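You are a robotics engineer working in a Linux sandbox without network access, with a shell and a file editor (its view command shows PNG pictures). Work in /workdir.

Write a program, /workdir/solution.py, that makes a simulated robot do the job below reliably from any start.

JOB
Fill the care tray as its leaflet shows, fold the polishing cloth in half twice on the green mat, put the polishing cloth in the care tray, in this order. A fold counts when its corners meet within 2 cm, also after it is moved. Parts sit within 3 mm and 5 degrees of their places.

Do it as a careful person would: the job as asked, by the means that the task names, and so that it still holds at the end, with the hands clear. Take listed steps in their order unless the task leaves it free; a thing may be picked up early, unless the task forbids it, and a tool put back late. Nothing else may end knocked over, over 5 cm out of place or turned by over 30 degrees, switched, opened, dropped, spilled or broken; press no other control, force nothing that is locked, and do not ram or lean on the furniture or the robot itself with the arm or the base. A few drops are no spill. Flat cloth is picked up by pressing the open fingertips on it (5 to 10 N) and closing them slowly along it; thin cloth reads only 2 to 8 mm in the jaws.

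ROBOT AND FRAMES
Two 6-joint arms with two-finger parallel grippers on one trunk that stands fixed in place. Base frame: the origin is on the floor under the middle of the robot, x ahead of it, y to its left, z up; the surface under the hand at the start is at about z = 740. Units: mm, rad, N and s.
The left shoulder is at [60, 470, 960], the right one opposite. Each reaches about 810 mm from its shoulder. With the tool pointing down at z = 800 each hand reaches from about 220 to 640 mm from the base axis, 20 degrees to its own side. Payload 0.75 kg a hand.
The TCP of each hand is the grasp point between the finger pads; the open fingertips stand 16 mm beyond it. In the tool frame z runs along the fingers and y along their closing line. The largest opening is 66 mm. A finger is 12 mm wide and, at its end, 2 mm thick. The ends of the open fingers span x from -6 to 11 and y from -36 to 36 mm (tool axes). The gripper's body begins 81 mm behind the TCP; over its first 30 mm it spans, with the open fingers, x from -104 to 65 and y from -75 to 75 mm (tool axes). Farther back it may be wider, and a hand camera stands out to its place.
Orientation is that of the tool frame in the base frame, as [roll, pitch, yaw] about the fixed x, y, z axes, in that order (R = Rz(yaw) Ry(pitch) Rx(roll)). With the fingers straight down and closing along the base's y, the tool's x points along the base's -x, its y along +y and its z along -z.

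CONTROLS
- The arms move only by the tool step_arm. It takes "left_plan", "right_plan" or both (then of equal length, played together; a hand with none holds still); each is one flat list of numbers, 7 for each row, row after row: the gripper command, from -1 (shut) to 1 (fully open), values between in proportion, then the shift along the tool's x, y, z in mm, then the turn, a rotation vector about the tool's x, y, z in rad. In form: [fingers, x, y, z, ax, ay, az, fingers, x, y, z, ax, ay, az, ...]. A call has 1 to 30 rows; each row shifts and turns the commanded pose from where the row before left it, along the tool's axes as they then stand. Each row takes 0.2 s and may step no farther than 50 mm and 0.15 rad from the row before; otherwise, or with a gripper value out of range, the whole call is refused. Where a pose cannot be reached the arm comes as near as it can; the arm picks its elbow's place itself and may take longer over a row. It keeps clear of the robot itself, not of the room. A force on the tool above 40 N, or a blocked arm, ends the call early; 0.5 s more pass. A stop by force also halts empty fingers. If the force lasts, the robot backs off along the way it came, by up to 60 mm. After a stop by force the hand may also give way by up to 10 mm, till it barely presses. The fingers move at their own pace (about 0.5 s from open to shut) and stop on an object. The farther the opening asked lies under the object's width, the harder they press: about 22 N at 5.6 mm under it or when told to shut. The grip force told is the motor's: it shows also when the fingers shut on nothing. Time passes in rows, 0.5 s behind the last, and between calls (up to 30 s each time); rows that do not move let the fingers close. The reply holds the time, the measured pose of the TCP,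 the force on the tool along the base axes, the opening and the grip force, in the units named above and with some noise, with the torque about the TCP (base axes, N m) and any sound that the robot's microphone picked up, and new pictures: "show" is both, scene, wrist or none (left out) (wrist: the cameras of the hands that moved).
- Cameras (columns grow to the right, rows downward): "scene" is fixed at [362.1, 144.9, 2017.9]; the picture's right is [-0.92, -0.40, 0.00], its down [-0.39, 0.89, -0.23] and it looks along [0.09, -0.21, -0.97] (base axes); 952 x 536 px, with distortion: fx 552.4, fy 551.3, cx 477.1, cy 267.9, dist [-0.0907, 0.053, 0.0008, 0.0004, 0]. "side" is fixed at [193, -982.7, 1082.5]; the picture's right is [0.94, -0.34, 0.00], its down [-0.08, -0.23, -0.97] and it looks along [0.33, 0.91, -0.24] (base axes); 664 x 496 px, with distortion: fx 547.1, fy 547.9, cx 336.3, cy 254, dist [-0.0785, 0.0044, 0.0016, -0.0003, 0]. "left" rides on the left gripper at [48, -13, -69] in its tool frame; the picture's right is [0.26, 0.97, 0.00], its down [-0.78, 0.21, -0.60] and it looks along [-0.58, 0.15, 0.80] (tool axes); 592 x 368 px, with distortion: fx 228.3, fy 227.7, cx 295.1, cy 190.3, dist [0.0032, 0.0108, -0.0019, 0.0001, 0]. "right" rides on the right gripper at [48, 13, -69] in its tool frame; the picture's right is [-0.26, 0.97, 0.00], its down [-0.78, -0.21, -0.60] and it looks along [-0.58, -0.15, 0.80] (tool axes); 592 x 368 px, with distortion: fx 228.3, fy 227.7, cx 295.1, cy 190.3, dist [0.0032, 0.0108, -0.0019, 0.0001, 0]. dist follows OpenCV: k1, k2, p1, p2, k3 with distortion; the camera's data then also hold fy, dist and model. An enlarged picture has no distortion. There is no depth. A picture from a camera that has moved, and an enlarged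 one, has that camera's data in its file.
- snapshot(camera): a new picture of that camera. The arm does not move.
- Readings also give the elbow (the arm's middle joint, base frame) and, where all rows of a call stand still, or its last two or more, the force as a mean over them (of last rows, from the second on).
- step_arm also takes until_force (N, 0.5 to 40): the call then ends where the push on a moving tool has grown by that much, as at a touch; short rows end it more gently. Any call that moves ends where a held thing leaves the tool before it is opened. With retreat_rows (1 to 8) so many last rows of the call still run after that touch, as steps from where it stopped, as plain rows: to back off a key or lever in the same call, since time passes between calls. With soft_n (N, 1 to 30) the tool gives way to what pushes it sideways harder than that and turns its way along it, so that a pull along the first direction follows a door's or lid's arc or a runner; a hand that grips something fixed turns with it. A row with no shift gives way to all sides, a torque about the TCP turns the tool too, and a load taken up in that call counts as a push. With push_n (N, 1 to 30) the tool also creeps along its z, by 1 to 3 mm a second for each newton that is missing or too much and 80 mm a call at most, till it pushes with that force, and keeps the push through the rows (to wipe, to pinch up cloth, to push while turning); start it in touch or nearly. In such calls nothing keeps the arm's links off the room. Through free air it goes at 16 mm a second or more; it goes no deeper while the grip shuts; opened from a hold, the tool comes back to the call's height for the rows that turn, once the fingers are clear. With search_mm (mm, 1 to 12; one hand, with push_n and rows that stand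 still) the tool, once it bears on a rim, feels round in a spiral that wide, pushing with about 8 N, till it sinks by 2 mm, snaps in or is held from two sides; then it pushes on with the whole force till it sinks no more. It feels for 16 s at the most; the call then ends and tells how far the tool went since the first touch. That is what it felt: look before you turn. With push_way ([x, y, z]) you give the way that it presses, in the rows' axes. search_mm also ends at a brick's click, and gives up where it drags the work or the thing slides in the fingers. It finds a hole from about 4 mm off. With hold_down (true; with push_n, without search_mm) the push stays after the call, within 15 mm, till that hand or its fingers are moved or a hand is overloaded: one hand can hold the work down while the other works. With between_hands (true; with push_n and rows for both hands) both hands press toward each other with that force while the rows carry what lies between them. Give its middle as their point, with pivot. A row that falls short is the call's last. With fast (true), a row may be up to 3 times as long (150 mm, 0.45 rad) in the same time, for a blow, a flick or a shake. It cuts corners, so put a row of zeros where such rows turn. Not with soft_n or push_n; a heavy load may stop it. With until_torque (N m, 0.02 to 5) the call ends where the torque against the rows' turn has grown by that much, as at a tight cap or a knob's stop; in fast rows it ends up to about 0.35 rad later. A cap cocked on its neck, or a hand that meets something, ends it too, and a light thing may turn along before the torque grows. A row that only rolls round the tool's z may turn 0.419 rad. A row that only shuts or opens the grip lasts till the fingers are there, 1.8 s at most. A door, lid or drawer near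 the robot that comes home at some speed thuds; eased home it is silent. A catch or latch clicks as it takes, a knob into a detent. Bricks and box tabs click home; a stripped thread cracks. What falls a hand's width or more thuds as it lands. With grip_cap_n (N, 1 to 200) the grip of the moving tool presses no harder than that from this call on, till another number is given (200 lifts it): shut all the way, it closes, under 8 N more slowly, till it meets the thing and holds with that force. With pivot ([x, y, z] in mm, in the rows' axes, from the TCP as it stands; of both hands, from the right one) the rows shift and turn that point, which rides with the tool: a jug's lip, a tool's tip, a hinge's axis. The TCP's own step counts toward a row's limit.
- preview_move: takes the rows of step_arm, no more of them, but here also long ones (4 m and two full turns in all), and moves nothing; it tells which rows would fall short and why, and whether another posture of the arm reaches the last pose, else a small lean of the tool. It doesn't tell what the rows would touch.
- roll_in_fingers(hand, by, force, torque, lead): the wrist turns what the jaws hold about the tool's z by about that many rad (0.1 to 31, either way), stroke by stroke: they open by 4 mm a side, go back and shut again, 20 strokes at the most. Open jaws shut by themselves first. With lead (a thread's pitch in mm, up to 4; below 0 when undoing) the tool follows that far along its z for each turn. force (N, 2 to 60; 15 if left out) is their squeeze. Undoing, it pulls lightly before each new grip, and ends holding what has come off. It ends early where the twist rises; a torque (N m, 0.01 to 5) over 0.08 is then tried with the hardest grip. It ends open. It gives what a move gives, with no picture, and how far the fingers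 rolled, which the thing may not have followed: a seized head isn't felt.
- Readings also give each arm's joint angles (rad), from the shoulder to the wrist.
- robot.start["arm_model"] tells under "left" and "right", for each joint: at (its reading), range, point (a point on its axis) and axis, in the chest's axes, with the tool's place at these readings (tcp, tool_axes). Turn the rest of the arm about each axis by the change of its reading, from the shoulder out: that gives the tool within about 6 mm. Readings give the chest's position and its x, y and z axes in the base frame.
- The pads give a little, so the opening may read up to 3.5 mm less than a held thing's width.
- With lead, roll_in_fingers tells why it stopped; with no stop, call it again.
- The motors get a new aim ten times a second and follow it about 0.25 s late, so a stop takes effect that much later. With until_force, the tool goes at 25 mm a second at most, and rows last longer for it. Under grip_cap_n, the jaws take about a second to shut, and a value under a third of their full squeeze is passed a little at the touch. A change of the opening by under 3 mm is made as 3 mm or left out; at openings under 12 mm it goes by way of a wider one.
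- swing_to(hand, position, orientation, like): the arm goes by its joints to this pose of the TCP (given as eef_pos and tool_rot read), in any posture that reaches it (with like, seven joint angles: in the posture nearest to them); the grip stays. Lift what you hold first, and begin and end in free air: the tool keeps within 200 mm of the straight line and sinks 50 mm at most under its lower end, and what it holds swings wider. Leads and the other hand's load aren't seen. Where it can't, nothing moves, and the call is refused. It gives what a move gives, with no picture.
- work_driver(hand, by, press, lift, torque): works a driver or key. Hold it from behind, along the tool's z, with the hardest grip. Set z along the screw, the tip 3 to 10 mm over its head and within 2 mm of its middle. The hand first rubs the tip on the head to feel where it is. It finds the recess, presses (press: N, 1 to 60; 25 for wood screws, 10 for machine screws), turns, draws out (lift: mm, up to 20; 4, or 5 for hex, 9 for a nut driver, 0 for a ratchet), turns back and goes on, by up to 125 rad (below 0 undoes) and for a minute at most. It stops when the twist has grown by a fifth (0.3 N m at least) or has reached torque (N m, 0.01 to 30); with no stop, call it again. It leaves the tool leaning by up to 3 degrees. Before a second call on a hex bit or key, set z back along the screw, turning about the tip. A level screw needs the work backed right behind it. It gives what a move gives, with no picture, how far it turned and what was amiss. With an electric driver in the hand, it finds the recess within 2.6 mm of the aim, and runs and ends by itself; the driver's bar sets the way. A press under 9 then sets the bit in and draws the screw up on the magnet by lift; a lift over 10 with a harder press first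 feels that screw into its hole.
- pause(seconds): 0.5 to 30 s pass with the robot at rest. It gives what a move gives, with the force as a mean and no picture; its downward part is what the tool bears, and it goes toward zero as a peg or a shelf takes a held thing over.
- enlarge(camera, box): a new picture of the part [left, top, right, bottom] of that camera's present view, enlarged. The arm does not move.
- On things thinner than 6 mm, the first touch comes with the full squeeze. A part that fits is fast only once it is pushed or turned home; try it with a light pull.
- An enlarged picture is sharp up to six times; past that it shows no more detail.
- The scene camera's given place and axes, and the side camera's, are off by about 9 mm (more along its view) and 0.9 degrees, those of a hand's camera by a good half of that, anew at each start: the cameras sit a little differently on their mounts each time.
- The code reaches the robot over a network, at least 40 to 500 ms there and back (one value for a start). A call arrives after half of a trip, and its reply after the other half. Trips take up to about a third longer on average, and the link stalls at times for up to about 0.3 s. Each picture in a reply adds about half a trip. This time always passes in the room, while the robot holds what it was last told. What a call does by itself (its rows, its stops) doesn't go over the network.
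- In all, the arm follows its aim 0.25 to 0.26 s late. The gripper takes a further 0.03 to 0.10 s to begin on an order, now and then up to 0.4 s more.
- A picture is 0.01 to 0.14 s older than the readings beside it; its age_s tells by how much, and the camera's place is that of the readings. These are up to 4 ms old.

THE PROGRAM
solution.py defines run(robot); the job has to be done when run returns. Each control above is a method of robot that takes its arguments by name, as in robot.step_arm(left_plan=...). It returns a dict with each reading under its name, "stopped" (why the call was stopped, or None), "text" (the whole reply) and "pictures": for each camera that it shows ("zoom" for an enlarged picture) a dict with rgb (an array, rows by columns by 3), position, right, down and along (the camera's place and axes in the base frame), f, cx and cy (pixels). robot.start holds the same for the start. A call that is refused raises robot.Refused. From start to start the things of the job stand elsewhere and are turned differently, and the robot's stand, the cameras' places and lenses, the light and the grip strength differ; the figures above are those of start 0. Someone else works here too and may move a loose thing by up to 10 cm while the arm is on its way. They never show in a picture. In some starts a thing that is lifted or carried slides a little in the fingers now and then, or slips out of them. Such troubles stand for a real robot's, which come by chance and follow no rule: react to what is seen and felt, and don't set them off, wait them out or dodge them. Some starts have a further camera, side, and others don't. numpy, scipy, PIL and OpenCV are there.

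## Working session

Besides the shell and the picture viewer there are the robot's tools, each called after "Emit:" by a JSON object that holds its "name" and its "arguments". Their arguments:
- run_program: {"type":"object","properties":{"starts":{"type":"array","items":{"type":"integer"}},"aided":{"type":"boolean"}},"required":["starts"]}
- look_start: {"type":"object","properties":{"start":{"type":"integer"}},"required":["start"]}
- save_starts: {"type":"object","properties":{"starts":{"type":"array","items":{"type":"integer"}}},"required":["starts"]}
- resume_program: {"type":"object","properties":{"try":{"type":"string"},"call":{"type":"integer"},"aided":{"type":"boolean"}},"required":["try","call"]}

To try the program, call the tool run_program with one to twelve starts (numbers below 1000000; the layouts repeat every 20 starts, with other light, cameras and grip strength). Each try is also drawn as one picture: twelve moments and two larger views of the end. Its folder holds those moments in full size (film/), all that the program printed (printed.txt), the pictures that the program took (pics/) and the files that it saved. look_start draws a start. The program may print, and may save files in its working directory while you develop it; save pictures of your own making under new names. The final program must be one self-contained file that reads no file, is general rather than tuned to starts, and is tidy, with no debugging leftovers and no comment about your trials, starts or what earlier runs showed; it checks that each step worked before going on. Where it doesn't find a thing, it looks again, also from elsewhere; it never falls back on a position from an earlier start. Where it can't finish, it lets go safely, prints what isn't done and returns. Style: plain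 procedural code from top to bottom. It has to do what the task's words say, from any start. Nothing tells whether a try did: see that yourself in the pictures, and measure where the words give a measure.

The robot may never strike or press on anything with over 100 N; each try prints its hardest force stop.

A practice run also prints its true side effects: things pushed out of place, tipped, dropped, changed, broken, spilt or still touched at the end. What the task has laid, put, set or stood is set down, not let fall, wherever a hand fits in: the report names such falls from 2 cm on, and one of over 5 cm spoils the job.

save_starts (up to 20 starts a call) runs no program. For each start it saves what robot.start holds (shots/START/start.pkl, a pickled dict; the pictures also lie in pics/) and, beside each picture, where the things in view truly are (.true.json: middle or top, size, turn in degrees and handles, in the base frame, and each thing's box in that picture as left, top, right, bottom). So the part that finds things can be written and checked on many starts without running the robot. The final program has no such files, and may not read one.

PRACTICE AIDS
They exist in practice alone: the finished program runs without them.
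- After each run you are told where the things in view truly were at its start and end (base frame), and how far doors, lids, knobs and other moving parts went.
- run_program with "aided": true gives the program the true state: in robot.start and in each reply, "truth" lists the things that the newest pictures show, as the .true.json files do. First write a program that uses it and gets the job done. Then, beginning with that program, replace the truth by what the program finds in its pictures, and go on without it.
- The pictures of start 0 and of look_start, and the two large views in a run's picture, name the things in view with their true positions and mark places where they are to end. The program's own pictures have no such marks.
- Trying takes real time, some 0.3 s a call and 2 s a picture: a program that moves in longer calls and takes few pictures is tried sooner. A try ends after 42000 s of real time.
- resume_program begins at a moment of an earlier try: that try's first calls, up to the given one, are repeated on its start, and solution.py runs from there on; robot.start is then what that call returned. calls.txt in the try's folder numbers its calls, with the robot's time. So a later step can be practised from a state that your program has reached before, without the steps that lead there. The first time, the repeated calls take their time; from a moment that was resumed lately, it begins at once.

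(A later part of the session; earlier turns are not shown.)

View /workdir/v/a.png

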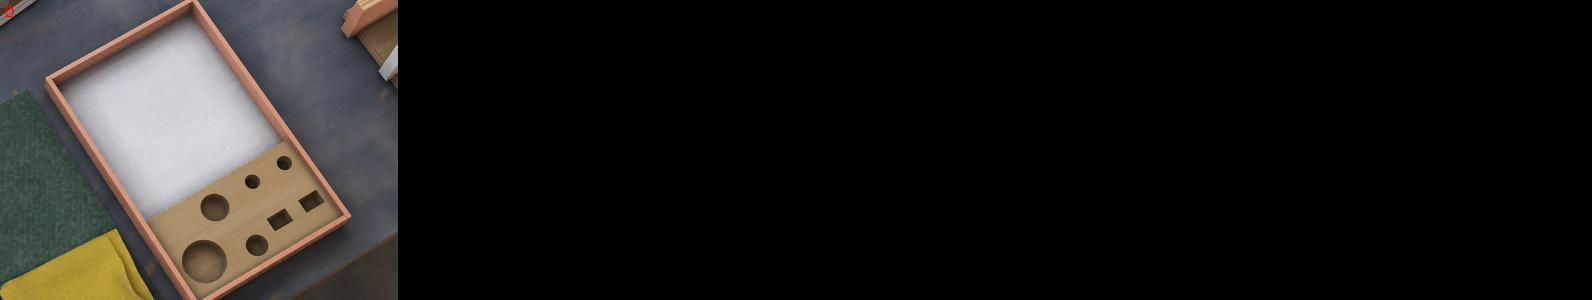

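```bash
cd /workdir && ls && wc -l s*_*.py && cat s0_head.py
```

```text
__pycache__
a1.py
a2.py
a3.py
a4.py
a5.py
a6.py
a7.py
build.sh
c1.py
c10.py
c11.py
c2.py
c3.py
c4.py
c5.py
c6.py
c7.py
c8.py
c9.py
cx.py
d1.py
d10.py
d11.py
d12.py
d13.py
d14.py
d15.py
d16.py
d17.py
d2.py
d3.py
d4.py
d5.py
d6.py
d7.py
d8.py
d9.py
dd.py
devhook.py
dv.py
e1.py
e2.py
e3.py
exp_common.py
last.sh
montage.py
nn.sh
p1.py
p2.py
p3.py
pics
q1.py
q2.py
q3.py
replay.py
runs
s0_head.py
s1_arm.py
s2_eye.py
s3_survey.py
s4_parts_eye.py
s5_parts.py
s6_cloth.py
shots
side.sh
solution.py
start0
t1.py
t2.py
t3.py
t4.py
v
  140 s0_head.py
  208 s1_arm.py
  291 s2_eye.py
  134 s3_survey.py
  202 s4_parts_eye.py
  452 s5_parts.py
  178 s6_cloth.py
 1605 total
"""Fill the care tray, fold the polishing cloth twice and lay it in the tray.

Lengths are in mm. A pose is a 4 x 4 matrix in the base frame. A hand's pose is that of its
tip frame: the tool's axes, with the origin midway between the two fingertips.
"""
import re
from types import SimpleNamespace

import cv2
import numpy as np
from scipy import ndimage
from scipy.spatial.transform import Rotation

HANDS = ("left", "right")
SIDE = {"left": 1, "right": -1}
UP = np.array([0.0, 0.0, 1.0])
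ANY_TURN = np.radians(np.arange(0, 360, 15))

# The robot.
TIP = np.array([3.8, 0.0, 16.0])            # the tip frame's origin, from the TCP
OPEN = 66.0
HAND_BODY = [((-30, 30), (-75, 75), (-97, -108)), ((38, 66), (-32, 32), (-76, -100)), ((-110, -30), (-40, 40), (-112, -123))]
MOVING_JOINTS = [0, 1, 3, 4, 5, 6]
FRICTION = np.radians([0.14, 0.05, 0.42, 0.18, 0.22, 0.18])     # how far a joint trails its aim,
LOAD_FRICTION = np.radians([0.0, 0.48, 0.0, 0.0, 0.0, 0.0])     # how much more for a lever of 300 mm,
DROOP = np.radians([0.0, 0.62, 0.53, 0.4, 0.4, 0.0])            # and its sag for that lever

# The bench. Heights count from the bench top, places in the tray from the tray's middle.
BENCH_Z = 740.0
MAT_HALF, MAT_TOP, CLOTH_TOP = (175.0, 180.0), 2.0, 3.6
TRAY_HALF, TRAY_TOP, TRAY_FLOOR, TRAY_WALL = (165.0, 106.0), 30.0, 4.0, 6.0
INSERT_TOP, INSERT_END, HOLE_DEPTH = 22.0, -48.0, 16.0
BAY_MIDDLE = (56.0, 0.0)
CLEARANCE = 0.7
PINCH_INSET = 22.0                          # how far inside its side edges the flat cloth is pinched
FIRST_FOLD = [(10, 155, 0, 0), (0, 125, 10, 0), (-60, 75, 30, 0), (-110, 30, 40, 0), (-145, 12, 40, 0), (-145, 12, 40, 4), (-150, 130, 0, -10)]

# The parts, in the leaflet's order. Round ones are stacks of (colour, from height, to height,
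# lower radius, upper radius); the sticks are boxes. "hole" is the place shown on the leaflet,
# "width" what goes into that hole, and "grips" the heights at which the fingertips may hold.
PARTS = {
    "polish tin": dict(hole=(-121, 66), width=50, height=36, grips=(31,), stack=[
        ("green", 0, 26, 25, 25), ("grey", 26, 35, 25.5, 25.5), ("white", 35, 35.1, 25.5, 25.5)]),
    "wax brush": dict(hole=(-136, 4), width=24, height=82, grips=(34, 50), stack=[
        ("wood", 0, 30, 10.8, 12), ("wood", 30, 44, 12, 11), ("grey", 44, 56, 11, 11),
        ("black", 56, 76, 10, 13.3), ("black", 76, 82, 13.3, 10.5)]),
    "oil bottle": dict(hole=(-73, 20), width=32, height=88.4, grips=(42, 54), stack=[
        ("amber", 0, 3, 14.5, 16), ("amber", 3, 60, 16, 16), ("amber", 60, 72, 16, 9.5),
        ("white", 72, 87.4, 9.7, 9.7), ("white", 87.4, 88.4, 9.7, 8.7)]),
    "beech pen": dict(hole=(-69, -35), width=16, height=96, grips=(48, 74), stack=[
        ("labelled", 0, 62, 8, 8), ("beech", 62, 94.5, 8.5, 8.5), ("beech", 94.5, 96, 8.5, 7.6)]),
    "white pen": dict(hole=(-69, -80), width=16, height=96, grips=(48, 74), stack=[
        ("labelled", 0, 62, 8, 8), ("white", 62, 94.5, 8.5, 8.5), ("white", 94.5, 96, 8.5, 7.6)]),
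    "beech stick": dict(hole=(-124, -36), box=(8, 12), width=24, height=60, grips=(40, 51), colour="beech"),
    "white stick": dict(hole=(-124, -80), box=(8, 12), width=24, height=60, grips=(40, 51), colour="white"),
}
STAND = dict(box=(20, 60), height=22, colour="wood")

# Colours as (brightness, red over green, blue over green) in logs, against the mat, and their spread.
COLOURS = {
    "white": ((0.38, 0.24, 0.07), (0.2, 0.05, 0.06)), "beech": ((0.16, 0.56, -0.19), (0.26, 0.085, 0.08)),
    "amber": ((-0.25, 0.64, -0.25), (0.2, 0.11, 0.18)), "wood": ((0.1, 0.4, -0.17), (0.26, 0.045, 0.06)),
    "black": ((-0.36, 0.32, 0.05), (0.25, 0.05, 0.06)), "green": ((-0.28, -0.11, -0.05), (0.18, 0.1, 0.07)),
}

# Where the unknowns lie in the vector that the pictures refine.
MAT, TRAY, SCENE = slice(0, 4), slice(4, 7), slice(7, 13)
ARM = {"left": slice(13, 37), "right": slice(37, 61)}
UNKNOWNS = 61
SLACK_SPREAD = np.r_[[0.5] * 3, np.radians([0.12] * 3)]


class Stuck(Exception):
    """The job cannot go on."""


class Setback(Exception):
    """A step did not work: lift the hands, look again and repeat it."""


# ---------------------------------------------------------------- geometry

def turn(vector):
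    return cv2.Rodrigues(np.asarray(vector, float))[0]


def turn_of(matrix):
    return Rotation.from_matrix(matrix).as_rotvec()


def frame(place, axes=None):
    pose = np.eye(4)
    pose[:3, 3] = place
    if axes is not None:
        pose[:3, :3] = axes
    return pose


def carry(pose, points):
    return np.asarray(points, float) @ pose[:3, :3].T + pose[:3, 3]


def shifted(pose, shift):
    return frame(pose[:3, 3] + shift, pose[:3, :3])


def nudged(pose, twist):
    return frame(pose[:3, 3] + twist[:3], turn(twist[3:]) @ pose[:3, :3])


def difference(pose, start):
    return np.r_[pose[:3, 3] - start[:3, 3], turn_of(pose[:3, :3] @ start[:3, :3].T)]


def heading(angle):
    return np.array([np.cos(angle), np.sin(angle), 0.0])


def bearing(vector):
    return np.arctan2(vector[1], vector[0])


def wrap(angle, period=2 * np.pi):
    return (angle + period / 2) % period - period / 2


def unit(vectors):
    return vectors / (np.linalg.norm(vectors, axis=-1, keepdims=True) + 1e-12)


def squared_up(matrix):
    u, _, v = np.linalg.svd(matrix)
    return u @ v


def hand_axes(yaw, lean=0.0, side_lean=0.0):
    """Fingers down, the camera looking toward yaw; a lean swings the fingertips that way."""
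    return turn(UP * yaw) @ turn([side_lean, 0, 0]) @ turn([0, -lean, 0]) @ np.diag([-1.0, 1.0, -1.0])
```

```bash
cd /workdir && cat s1_arm.py
```

```text
# ---------------------------------------------------------------- the arms

def make_arm(start, hand):
    model = start["arm_model"][hand]
    chest = frame(start["chest position"], squared_up(np.array(start["chest axes"]).T))
    tool = chest @ frame(model["tcp"], squared_up(np.array(model["tool_axes"]).T))
    points = carry(chest, model["point"])[MOVING_JOINTS]
    return SimpleNamespace(
        at=np.array(model["at"])[MOVING_JOINTS], limits=np.array(model["range"])[MOVING_JOINTS],
        points=points, axes=unit(np.array(model["axis"])[MOVING_JOINTS] @ chest[:3, :3].T),
        tip=tool @ frame(TIP), shoulder=points[1], lead=np.zeros(6), gap=OPEN, lens=None, last_look=None,
        holds=None, held=None, load=0.0)


def chain(arm, joints):
    """The tip's pose at these joint angles, with each joint's point and axis."""
    pose, points, axes = np.eye(4), [], []
    for point, axis, angle in zip(arm.points, arm.axes, joints - arm.at):
        points.append(carry(pose, point))
        axes.append(pose[:3, :3] @ axis)
        rotation = turn(axis * angle)
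        pose = pose @ frame(point - rotation @ point, rotation)
    return pose @ arm.tip, np.array(points), np.array(axes)


def joint_twists(pose, points, axes):
    return np.vstack([np.cross(axes, pose[:3, 3] - points).T, axes.T])


def levers(pose, points, axes):
    """The lever of the weight about each joint, in units of 300 mm."""
    weights = np.array([points[4]] * 3 + [pose[:3, 3]] * 3)
    return (np.cross(weights - points, -UP) * axes).sum(1) / 300


def solve_joints(arm, goal, joints, true_pose=None):
    scale = np.array([1, 1, 1, 200, 200, 200.0])
    for _ in range(25):
        pose, points, axes = chain(arm, joints)
        error = difference(goal, true_pose(joints) if true_pose else pose) * scale
        if np.abs(error).max() < 0.01:
            break
        twists = joint_twists(pose, points, axes) * scale[:, None]
        step = np.linalg.solve(twists.T @ twists + 25 * np.eye(6), twists.T @ error)
        joints = joints + step * min(1, 0.4 / np.abs(step).max())
    return joints


def read_pose(w, hand):
    axes = Rotation.from_euler("xyz", w.reading[hand + "_tool_rot"]).as_matrix()
    return frame(w.reading[hand + "_eef_pos"], axes) @ frame(TIP)


def read_joints(w, hand):
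    return solve_joints(w.arms[hand], read_pose(w, hand), np.array(w.reading[hand + "_joint angles"])[MOVING_JOINTS])


def true_pose(w, hand, joints=None):
    """Where the tip really is at these readings, by the errors that the pictures have shown."""
    arm, errors = w.arms[hand], w.state[ARM[hand]]
    joints = read_joints(w, hand) if joints is None else joints
    bend = np.r_[0, errors[6:8], 0, errors[8], 0] * levers(*chain(arm, joints))
    pose = shifted(chain(arm, joints + errors[:6] + bend)[0], errors[9:12])
    return nudged(pose @ nudged(np.eye(4), errors[12:18]), errors[18:24])


def error_twists(w, hand, joints):
    """How the tip's true pose changes with each of that arm's errors."""
    pose, points, axes = chain(w.arms[hand], joints)
    twists = joint_twists(pose, points, axes)
    bends = (twists * levers(pose, points, axes))[:, [1, 2, 4]]
    return np.hstack([twists, bends, np.eye(6)[:, :3], np.kron(np.eye(2), pose[:3, :3]), np.eye(6)])


def reach_to_spare(w, hand, pose, twisted=False):
    """How far the arm is from being stretched out at this pose; -1 if its wrist could not take it.

    The forearm may roll by more than a right angle only if `twisted` allows it."""
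    arm = w.arms[hand]
    upper, fore, tool = np.linalg.norm(np.diff(np.vstack([arm.points[[1, 2, 4]], arm.tip[:3, 3]]), axis=0), axis=1)
    to_wrist = pose[:3, 3] - tool * pose[:3, 2] - arm.shoulder
    span, out = np.linalg.norm(to_wrist), heading(bearing(to_wrist))
    if not 190 < span < upper + fore or to_wrist @ out < 150:
        return -1
    slope = np.arcsin(to_wrist[2] / span) - np.arccos((span ** 2 + fore ** 2 - upper ** 2) / (2 * span * fore))
    forearm = out * np.cos(slope) + UP * np.sin(slope)
    hinge, bend = unit(np.cross(forearm, pose[:3, 2])), np.arccos(forearm @ pose[:3, 2])
    least_bend, least_hinge = (0.2, -0.9) if twisted else (0.3, 0)
    fits = least_bend < bend < 1.9 and hinge @ np.cross(UP, out) > least_hinge and hinge @ pose[:3, 1] > -0.88
    return upper + fore - span if fits else -1


def within_reach(w, hand, pose):
    return reach_to_spare(w, hand, pose) > 12


def call(w, control, **arguments):
    reply = getattr(w.robot, control)(**arguments)
    if "left_eef_pos" in reply:
        w.reading = reply
    return reply


def aim_of(arm, joints, lead):
    """The TCP pose to ask for so that the soft joints come to rest at these angles."""
    return chain(arm, joints + lead - DROOP * levers(*chain(arm, joints)))[0] @ frame(-TIP)


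def friction(arm, joints):
    return FRICTION + LOAD_FRICTION * np.abs(levers(*chain(arm, joints)))


def joints_for(w, hand, pose, near):
    return solve_joints(w.arms[hand], pose, near, lambda angles: true_pose(w, hand, angles))


def plan_rows(w, hand, poses, gaps, pressing):
    """Rows that lead the tip through these true poses; for each, the joints' aim and their run one way.

    In free air each joint is aimed ahead by its friction. A pressing hand would only skid from that."""
    arm, joints, rows, states = w.arms[hand], read_joints(w, hand), [], []
    lead, run = arm.lead, np.zeros(6)
    aim = aim_of(arm, joints, lead)
    for pose, gap in zip(poses, gaps):
        following = joints_for(w, hand, pose, joints)
        change, band = following - joints, friction(arm, following)
        lead = lead if pressing else np.clip(lead + 3 * change, -band, band)
        run = np.where(run * change < 0, change, run + change)
        step = np.linalg.inv(aim) @ aim_of(arm, following, lead)
        shift, rotation = step[:3, 3], turn_of(step[:3, :3])
        share = min(1, 49 / (np.linalg.norm(shift) + 1e-9), 0.148 / (np.linalg.norm(rotation) + 1e-9))
        rows += [float(value) for value in (2 * gap / OPEN - 1, *(shift * share), *(rotation * share))]
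        aim, joints = aim @ frame(shift * share, turn(rotation * share)), following
        states.append((joints + lead, run, float(gap)))
    return rows, states


def note_lead(w, hand, aimed, run):
    """A joint that has been running trails its aim by its friction; one that stuck, by what is read."""
    joints = read_joints(w, hand)
    band = friction(w.arms[hand], joints)
    stuck = np.clip(aimed - joints, -1.5 * band, 1.5 * band)
    w.arms[hand].lead = np.where(np.abs(run) > 0.7 * band + np.radians(0.3), np.sign(run) * band, stuck)


def check_grip(w, hand):
    arm = w.arms[hand]
    if w.reading[hand + "_finger_gap"] < 0.4 * arm.load:
        name, arm.holds, arm.load = arm.holds, None, 0.0
        if name:
            w.parts[name] = frame([*(true_pose(w, hand) @ arm.held)[:2, 3], bench_z(w)])
        raise Setback(f"the {name or 'cloth'} slipped out of the {hand} hand")


def play(w, tracks, gaps=None, **options):
    """Move through the poses of each hand's track, one a row. Returns whether a touch ended the move."""
    count, done = len(next(iter(tracks.values()))), 0
    gaps = {hand: np.broadcast_to((gaps or {}).get(hand, w.arms[hand].gap), count) for hand in tracks}
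    while done < count:
        size = count - done if count - done <= 30 else min(30, (count - done + 1) // 2)
        plans = {hand: plan_rows(w, hand, tracks[hand][done:done + size], gaps[hand][done:], "push_n" in options)
                 for hand in tracks}
        stopped = call(w, "step_arm", show="none", **{hand + "_plan": plans[hand][0] for hand in plans}, **options)["stopped"]
        row = re.search(r"row (\d+)", stopped or "")
        played = int(np.clip(int(row[1]), 1, size)) if row else size
        for hand, (_, states) in plans.items():
            aimed, run, w.arms[hand].gap = states[played - 1]
            note_lead(w, hand, aimed, run)
        for hand in tracks:
            check_grip(w, hand)
        if stopped and "left the tool" not in stopped:
            if "until_force" in options:
                return True
            raise Setback(stopped)
        done += played
    return False


def glide(w, paths, stride=30.0, gaps=None, **options):
    """Go along straight pieces through each hand's list of poses, easing in and out."""
    paths = {hand: [true_pose(w, hand)] + list(poses) for hand, poses in paths.items()}
    steps = {hand: [difference(b, a) for a, b in zip(poses, poses[1:])] for hand, poses in paths.items()}
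    lengths = np.max([[max(np.linalg.norm(step[:3]) / stride, np.linalg.norm(step[3:]) / 0.1, 1e-6) for step in own]
                      for own in steps.values()], axis=0)
    marks = np.r_[0, np.cumsum(lengths)]
    pace = np.ones(int(np.ceil(marks[-1])) + (2 if marks[-1] > 1.5 else 0))
    pace[[0, -1]] = 0.4
    along = np.cumsum(pace) / pace.sum() * marks[-1]
    pieces = np.clip(np.searchsorted(marks, along) - 1, 0, len(lengths) - 1)
    tracks = {hand: [nudged(paths[hand][k], steps[hand][k] * (s - marks[k]) / lengths[k]) for k, s in zip(pieces, along)]
              for hand in paths}
    return play(w, tracks, gaps, **options)


def set_gap(w, gaps, **options):
    """Take each hand's fingers through its list of openings, one a row, while the arms stand still."""
    plans = {hand + "_plan": [float(value) for gap in series for value in (2 * gap / OPEN - 1, 0, 0, 0, 0, 0, 0)]
             for hand, series in gaps.items()}
    if call(w, "step_arm", show="none", **plans, **options)["stopped"]:
        call(w, "step_arm", show="none", **{name: plan[-7:] * 3 for name, plan in plans.items()})
    for hand, series in gaps.items():
        w.arms[hand].gap, w.arms[hand].load = float(series[-1]), 0.0


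def park_pose(w, hand):
    return frame(w.arms[hand].shoulder + [200, 110 * SIDE[hand], 30], hand_axes(0.0))
```

```bash
cd /workdir && cat s6_cloth.py && cat devhook.py && cat q1.py q2.py q3.py p3.py
```

```text
# ---------------------------------------------------------------- seeing the cloth

def cloth_points(w, view, middle, half, step):
    """The points of a level grid that the cloth covers in this picture."""
    grid = ground_grid(middle, half, step, bench_z(w) + CLOTH_TOP)
    patch = ndimage.binary_opening(is_yellow(colours_at(view, grid)), np.ones((3, 3)))
    return grid[ndimage.binary_fill_holes(largest_patch(ndimage.binary_closing(patch, iterations=round(5 / step))))]


def see_cloth(w):
    """The corners of the cloth's outline (near left, near right, far right, far left), and its area."""
    for hand in HANDS:
        park(w, hand)
    points = cloth_points(w, look(w, "scene"), mat_pose(w)[:3, 3], (350, 600), 3)
    if len(points) < 300:
        raise Setback("the cloth was not found")
    middle, half = (points.min(0) + points.max(0)) / 2, np.ptp(points, axis=0)[:2] / 2 + 25
    points = cloth_points(w, look(w, "scene", ground_grid(middle, half, 20, middle[2]).reshape(-1, 3)), middle, half, 0.7)
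    yaw = wrap(np.radians(cv2.minAreaRect(points[:, :2].astype(np.float32))[2]), np.pi / 2)
    corners = np.array([points[(points @ heading(yaw + np.radians(angle))).argmax()] for angle in (135, -135, -45, 45)])
    note('   cloth', corners[:, :2].round(1).tolist(), 'sides', np.linalg.norm(corners - np.roll(corners, -1, 0), axis=1).round(), 'area', round(len(points) * 0.49))
    return corners, len(points) * 0.7 ** 2


# ---------------------------------------------------------------- gripping the cloth

def can_follow(w, hand, poses, gap):
    """Whether the arm can pass through these poses with the hand's body clear of everything."""
    points = hand_points(gap)
    body = points[points[:, 2] < -20]
    way = [nudged(a, difference(b, a) * share) for a, b in zip(poses, poses[1:]) for share in np.linspace(0, 1, 8)]
    return (within_reach(w, hand, poses[0]) and all(reach_to_spare(w, hand, pose, True) > 12 for pose in way)
            and all(room_around(w, carry(pose, body)) > 7 for pose in way[::2]))


def gather(w, hand, pose_at, opening):
    """Press the open fingertips on the cloth and shut them slowly. `pose_at` gives the pose for each opening."""
    arm, first = w.arms[hand], pose_at(opening)
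    arm.gap = opening
    travel(w, hand, shifted(first, UP * 16))
    for attempt in range(3):
        glide(w, {hand: [shifted(first, UP * 5)]}, 4)
        miss = carry(np.linalg.inv(first), true_pose(w, hand)[:3, 3] - UP * 5)
        note('   miss', miss)
        if np.abs(miss[:2]).max() < 2.5 or attempt == 2:
            break
        glide(w, {hand: [shifted(first, UP * 35), shifted(first, UP * 16)]}, 8)
    touched = glide(w, {hand: [shifted(first, -UP * 5)]}, 3, until_force=4)
    touch, gaps = true_pose(w, hand), np.r_[[opening] * 5, np.linspace(opening, 0, 1 + int(opening / 3.4)), 0]
    note('   touch', touched, (touch - first)[:3, 3], _state(w, [hand]))
    sweep = unit(difference(pose_at(0), first)[:3] * [1, 1, 0])
    way = unit(-UP - 0.45 * heading(bearing(first[:3, 3] - arm.shoulder)))
    track = [shifted(nudged(touch, difference(pose_at(gap), first)), sweep * np.interp(opening - gap, (0, 7, 40), (0, 4, 6))) for gap in gaps]
    play(w, {hand: track}, {hand: gaps}, push_n=6.0, push_way=[float(value) for value in way @ first[:3, :3]])
    gap = w.reading[hand + "_finger_gap"]
    note('   shut', (true_pose(w, hand) - pose_at(0))[:3, 3], _state(w, [hand]))
    if gap < 1.2:
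        set_gap(w, {hand: [opening] * 2})
        raise Setback(f"the {hand} hand did not get the cloth")
    arm.load = gap
    return gap


def sweeping(edge, inward, axes, depth, thickness):
    """The pose for each opening when one fingertip pins the layers that deep and the other sweeps their edge in."""
    def pose_at(gap):
        tilt = turn(np.cross(inward, UP) * np.arcsin(min(0.3, thickness / max(gap, 6))))
        pin = edge + inward * depth + UP * (MAT_TOP + thickness - CLOTH_TOP)
        return frame(pin - tilt @ inward * max(gap, 6) / 2, tilt @ axes)
    return pose_at


def release(w, hands, opening, back):
    """Open the fingers only a little, so that the layers stay, and draw them back along themselves."""
    set_gap(w, {hand: np.linspace(8, opening, 5) for hand in hands})
    glide(w, {hand: [shifted(true_pose(w, hand), back(true_pose(w, hand)))] for hand in hands}, 12)


# ---------------------------------------------------------------- folding

def fold_first(w):
    """Pinch both ends of the middle line, lift till the halves hang together, and lay them down toward the robot."""
    corners, area = see_cloth(w)
    middles = {"left": corners[[0, 3]].mean(0), "right": corners[[1, 2]].mean(0)}
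    across = unit(middles["left"] - middles["right"])
    half = np.linalg.norm(corners[[0, 1]] - corners[[3, 2]], axis=1).mean() / 2 - PINCH_INSET + 5

    def way(hand, shift, first_lean, last_lean):
        side = SIDE[hand]
        grip = frame(middles[hand] - side * PINCH_INSET * across + np.cross(across, UP) * getattr(w, 'off', 0), hand_axes(bearing(-side * across), np.radians(first_lean)))
        poses = [mat_pose(w) @ frame((x, shift + side * (half - ease), z), turn([0, -np.radians(tilt), 0]) @ hand_axes(
            -side * np.pi / 2, np.radians(np.interp(x, (-60, 10), (last_lean, first_lean))))) for x, z, tilt, ease in FIRST_FOLD]
        return [grip] + poses[:-1] + [poses[-2] @ frame(UP * -45), poses[-1]]

    def best_way(hand, shift):
        leans = sorted((abs(first - 20) + abs(last - 20) + abs(first - last), first, last) for first in range(16, 45, 4) for last in range(4, 29, 4))
        ways = ((price, way(hand, shift, first, last)) for price, first, last in leans)
        return next(((price, poses) for price, poses in ways if can_follow(w, hand, poses, 30)), (np.inf, None))

    plans = {shift: {hand: best_way(hand, shift) for hand in HANDS} for shift in (-15, 0, 15, 30)}
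    shift = min(plans, key=lambda shift: sum(price for price, _ in plans[shift].values()) + abs(shift) / 4)
    ways = {hand: poses for hand, (_, poses) in plans[shift].items()}
    if None in ways.values():
        raise Stuck("the cloth is out of reach")
    note('fold 1: shift', shift, 'leans', [round(np.degrees(np.arcsin(abs(ways[h][k][1, 2])))) for h in HANDS for k in (1, -1)], 'half', round(half, 1))
    for hand in HANDS:
        gather(w, hand, lambda gap: ways[hand][0], 56.0)
    glide(w, {hand: [shifted(true_pose(w, hand), UP * 90), ways[hand][1]] for hand in HANDS}, 15)
    note('   hang', np.linalg.norm((true_pose(w, 'left') - true_pose(w, 'right'))[:3, 3]).round(1), _state(w))
    _hang(w)
    glide(w, {hand: ways[hand][1:6] for hand in HANDS}, 12)
    note('   laid', np.linalg.norm((true_pose(w, 'left') - true_pose(w, 'right'))[:3, 3]).round(1), _state(w))
    glide(w, {hand: ways[hand][6:7] for hand in HANDS})
    set_gap(w, {hand: np.linspace(8, 22, 4) for hand in HANDS})
    glide(w, {hand: [true_pose(w, hand) @ frame(UP * -45), ways[hand][-1]] for hand in HANDS}, 15)


def fold_second(w):
    """Sweep up the middle of one short edge, both layers, and carry it over to the other."""
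    corners, area = see_cloth(w)
    _judge(w, 'FOLD1')

    def way(hand, lean):
        near, far, other = corners[[0, 3, 2] if hand == "left" else [1, 2, 3]]
        inward, edge = unit(other - far), (near + far) / 2
        yaw, length = bearing(inward) + SIDE[hand] * np.pi / 2, 2 * ((far + other) / 2 - edge) @ inward
        steps = [(50, 60, 2), (120, 120, 9), (195, 80, 17), (length - 20, 20, 26)]
        return [sweeping(edge, inward, hand_axes(yaw, lean), 28, 3.5)] + [
            frame(edge + along * inward + UP * z, hand_axes(yaw, lean, -SIDE[hand] * np.radians(tilt))) for along, z, tilt in steps]

    plans = [(hand, way(hand, lean)) for lean in np.radians(getattr(w, 'leans2', [0, 8, 15, 22, 30])) for hand in getattr(w, 'hands2', HANDS)]
    plans = [(hand, poses) for hand, poses in plans if can_follow(w, hand, [poses[0](36), poses[0](0)] + poses[1:], 36)]
    if not plans:
        raise Stuck("the folded cloth is out of reach")
    hand, (pose_at, *poses) = plans[0]
    note('fold 2:', hand, 'lean', np.degrees(np.arcsin(poses[0][0, 2])).round())
    gather(w, hand, pose_at, 36.0)
    w.open_side = -SIDE[hand]
    glide(w, {hand: poses[:2]}, 12)
    glide(w, {hand: poses[2:]}, 12)
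    note('   laid', (true_pose(w, hand) - poses[-1])[:3, 3], _state(w, [hand]))
    _judge(w, 'down', True)
    release(w, [hand], 40, lambda pose: UP * 80)


def stow_cloth(w):
    """Sweep up all four layers at their open side, let them hang over the bay and lay them down in it."""
    corners, area = see_cloth(w)
    _judge(w, 'FOLD2')
    follow_tray(w)
    hand, side = "right", w.open_side
    near, far = corners[[0, 3] if side > 0 else [1, 2]]
    edge, inward = far + (near - far) * SHARE, side * unit(np.cross(UP, near - far))

    def way(lean):
        axes = hand_axes(bearing(far - near), lean)
        steps = [(-62, 175, 0), (-65, 125, 10), (-22, 80, 22), (15, 38, 30), (40, 14, 30)]
        lifts = [frame(edge + along * inward + UP * z, axes) for along, z in ((50, 80), (70, 170))]
        return [sweeping(edge, inward, axes, DEEP, THICK)] + lifts + [
            tray_pose(w) @ frame((BAY_MIDDLE[0] + 100 * (0.5 - SHARE), side * y, TRAY_FLOOR + z), hand_axes(0, lean, -side * np.radians(tilt)))
            for y, z, tilt in steps]

    plans = [way(lean) for lean in np.radians(getattr(w, 'leans3', [0, 8, 15, 22, 30, 38]))]
    plans = [poses for poses in plans if can_follow(w, hand, [poses[0](DEEP + OUT), poses[0](0)] + poses[1:], 26)]
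    if not plans:
        raise Stuck("the folded cloth is out of reach")
    pose_at, *poses = plans[0]
    note('carry: lean', np.degrees(np.arccos(-poses[0][2, 2])).round())
    gather(w, hand, pose_at, float(DEEP + OUT)); _film(w, hand)
    glide(w, {hand: poses[:2]}, 12); _film(w, hand)
    glide(w, {hand: poses[2:3]}, 20)
    note('   over', _state(w, [hand]))
    glide(w, {hand: poses[3:]}, 10); _film(w, hand)
    release(w, [hand], 26, lambda pose: -50 * pose[:3, 2])
    see_cloth(w)
    _judge(w, 'BAY')




# ================================================================ development only
import pickle as _pickle, time as _time, traceback as _tb
np.set_printoptions(precision=2, suppress=True, linewidth=170)
import builtins as _b
def note(*a): _b.print(*a, file=open('notes.txt', 'a'))
class _Logger:
    def __init__(s, robot):
        s._r = robot; s.start = robot.start; s.Refused = robot.Refused; s.log = [('start', {}, s._pack(robot.start))]
    def _pack(s, r):
        d = dict(r); d['pictures'] = {}
        for c, p in (r.get('pictures') or {}).items():
            p = dict(p); p['png'] = cv2.imencode('.png', p.pop('rgb')[:, :, ::-1], [cv2.IMWRITE_PNG_COMPRESSION, 1])[1]; d['pictures'][c] = p
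        return d
    def __getattr__(s, name):
        def f(**kw):
            r = getattr(s._r, name)(**kw)
            if r.get('stopped') and 'as was asked' not in r['stopped']: note('   !!', len(s.log), r['stopped'][:110])
            s.log.append((name, kw, s._pack(r))); return r
        return f
def _truth(r): return {t['name'].replace('touch up ', '').replace('filler ', '') + ('_top' if 'top' in t else ''): t for t in r.get('truth', [])}
_run = run
def run(robot):
    if getattr(robot, 'replaying', False) is True: return _run(robot)
    lg = _Logger(robot); t = _time.process_time()
    try: _run(lg)
    except Exception: _tb.print_exc()
    finally:
        _pickle.dump(lg.log, open('log.pkl', 'wb')); print('cpu', round(_time.process_time() - t, 1))
def _save(w, name):
    d = dict(vars(w)); n = len(w.robot.log) - 1 + getattr(w, 'calls0', 0); d.pop('robot'); d.pop('reading'); d['calls0'] = n
    _pickle.dump(d, open(f'ckpt_{name}.pkl', 'wb')); note('checkpoint', name, 'after call', n)
def _load(robot, run, name):
    import glob
    w = SimpleNamespace(**_pickle.load(open(glob.glob(f'/workdir/runs/{run}/ckpt_{name}.pkl')[0], 'rb')))
    w.robot, w.reading = robot, robot.start
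    for a in w.arms.values(): vars(a).setdefault('holds', None); vars(a).setdefault('held', None); vars(a).setdefault('load', 0.0)
    vars(w).setdefault('casts', {}); vars(w).setdefault('misses', [])
    return w
def _snap(w, cam='scene', around=None):
    if around is None: return call(w, 'snapshot', camera=cam)
    v = make_view(w.sidepic, cam) if cam == 'side' else w.lenses[cam]
    v.pose = v.told
    px = project(v, around); size = np.array(v.rgb.shape[1::-1]); half = size / 2 * np.clip((np.ptp(px, axis=0) / size).max(), 1 / 6, 0.9)
    mid = np.clip((px.min(0) + px.max(0)) / 2, half, size - half)
    return call(w, 'enlarge', camera=cam, box=[float(x) for x in np.r_[mid - half, mid + half]])
def _state(w, hands=HANDS):
    return ' '.join(f"{h[0]}: p{true_pose(w, h)[:3, 3].round(1)} F{np.array(w.reading[h + '_force'])} gap {w.reading[h + '_finger_gap']} {w.reading[h + '_finger_force']}" for h in hands)
def _mine(w, r, p):
    m = _truth(r).get('green mat_top'); w.true_mat = m['top'] if m else w.true_mat
    return carry(mat_pose(w), np.array(p, float) - w.true_mat + [0, 0, 2])
def _corners(w, tag=''):
    r = _snap(w, 'scene', carry(mat_pose(w), oblong((0, -100, 0), (200, 330), 2)[:, 0])); c = _truth(r).get('polishing cloth')
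    if c is None: note(tag, 'cloth not seen'); return None
    C = _mine(w, r, c['own_corners']); w.hull = _mine(w, r, c['corners']); note(tag, C.round().astype(int).tolist(), 'hull', w.hull[:, :2].round().astype(int).tolist(), c['top_z'], c['lies_open']); return C
def _side(w):
    if w.sidepic is not None: _snap(w, 'side', carry(mat_pose(w), oblong((0, -100, 50), (200, 200), 2)[:, 0]))

def _last_truth(w):
    for _, _, r in w.robot.log[::-1]:
        if r.get('pictures'): return r
def _judge(w, tag, snap=False):
    if 'truth' not in w.robot.start: return
    if snap: _snap(w, 'scene', carry(mat_pose(w), oblong((0, 0, 0), (200, 220), 2)[:, 0]))
    r = _last_truth(w); c = _truth(r).get('polishing cloth')
    if c is None: note(tag, 'cloth not seen'); return
    C = _mine(w, r, c['own_corners']); d = lambda a, b: (C[a] - C[b]).round().astype(int).tolist(); n = lambda a, b: round(float(np.linalg.norm(C[a] - C[b])))
    if tag == 'FOLD1': note(tag, 'gaps', n(0, 3), n(1, 2), d(0, 3), d(1, 2), 'at', C[[3, 2], :2].round().tolist(), 'top', c['top_z'])
    else: note(tag, 'worst', max(n(a, b) for a in range(4) for b in range(a)), 'NR-NL', d(1, 0), 'FR-FL', d(2, 3), 'NL-FL', d(0, 3), 'NR-FR', d(1, 2), 'top', c['top_z'])
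    if tag == 'BAY': note('   hull in bay', (carry(np.linalg.inv(tray_pose(w)), _mine(w, r, c['corners']))[:, :2] - BAY_MIDDLE).round().tolist())
def _hang(w):
    if 'truth' not in w.robot.start: return
    r = _snap(w, 'scene', carry(mat_pose(w), oblong((0, 0, 80), (200, 220), 2)[:, 0])); c = _truth(r).get('polishing cloth')
    if c is None: return
    C = _mine(w, r, c['own_corners']); note('   HANG near, far', [(true_pose(w, h)[2, 3] - C[k, 2]).round() for h, k in (('left', 0), ('left', 3), ('right', 1), ('right', 2))])
def _fake(w):
    w.seated = list(PARTS); w.parts = {n: hole_pose(w, n) for n in PARTS}
    for _, _, r in w.robot.log:
        m = _truth(r).get('green mat_top')
        if m: w.true_mat = m['top']

def _film(w, hand):
    if not getattr(w, 'film', False): return
    p = true_pose(w, hand)[:3, 3]; note('   film', _state(w, [hand]))
    _snap(w, 'side', np.array([p + (x, y, z) for x in (-110, 110) for y in (-60, 60) for z in (-90, 50)])); _judge(w, '   now')
def _sidepic(w):
    import json
    d = json.load(open('/workdir/runs/033_start12/pics/000_side.json')); L = _pickle.load(open('/workdir/runs/033_start12/log.pkl', 'rb'))
    p = dict(L[0][2]['pictures']['side']); p['rgb'] = cv2.imdecode(p['png'], 1); w.sidepic = p; w.film = True

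def run(robot):
    w = begin(robot)
    survey(w); _fake(w); _save(w, 'survey')
    fold_first(w); _save(w, 'fold1')
    fold_second(w); _save(w, 'fold2')
    stow_cloth(w)

def run(robot):
    w = _load(robot, '033_start12', 'survey')
    fold_first(w); _save(w, 'fold1')
    fold_second(w); _save(w, 'fold2')
    stow_cloth(w)
DEEP, THICK, OUT, SHARE = 34, 7, 8, 0.3
def run(robot):
    w = _load(robot, '037_start12', 'fold1'); _sidepic(w); w.hands2 = ['left']
    fold_second(w); _save(w, 'fold2')
    stow_cloth(w)

def run(robot):
    w = begin(robot)
    survey(w); _save(w, 'survey')
    for name in PARTS:
        persist(w, name, bring_to_tray, name)
        _save(w, name.replace(' ', '_'))
    look_over(w); _save(w, 'parts')
```

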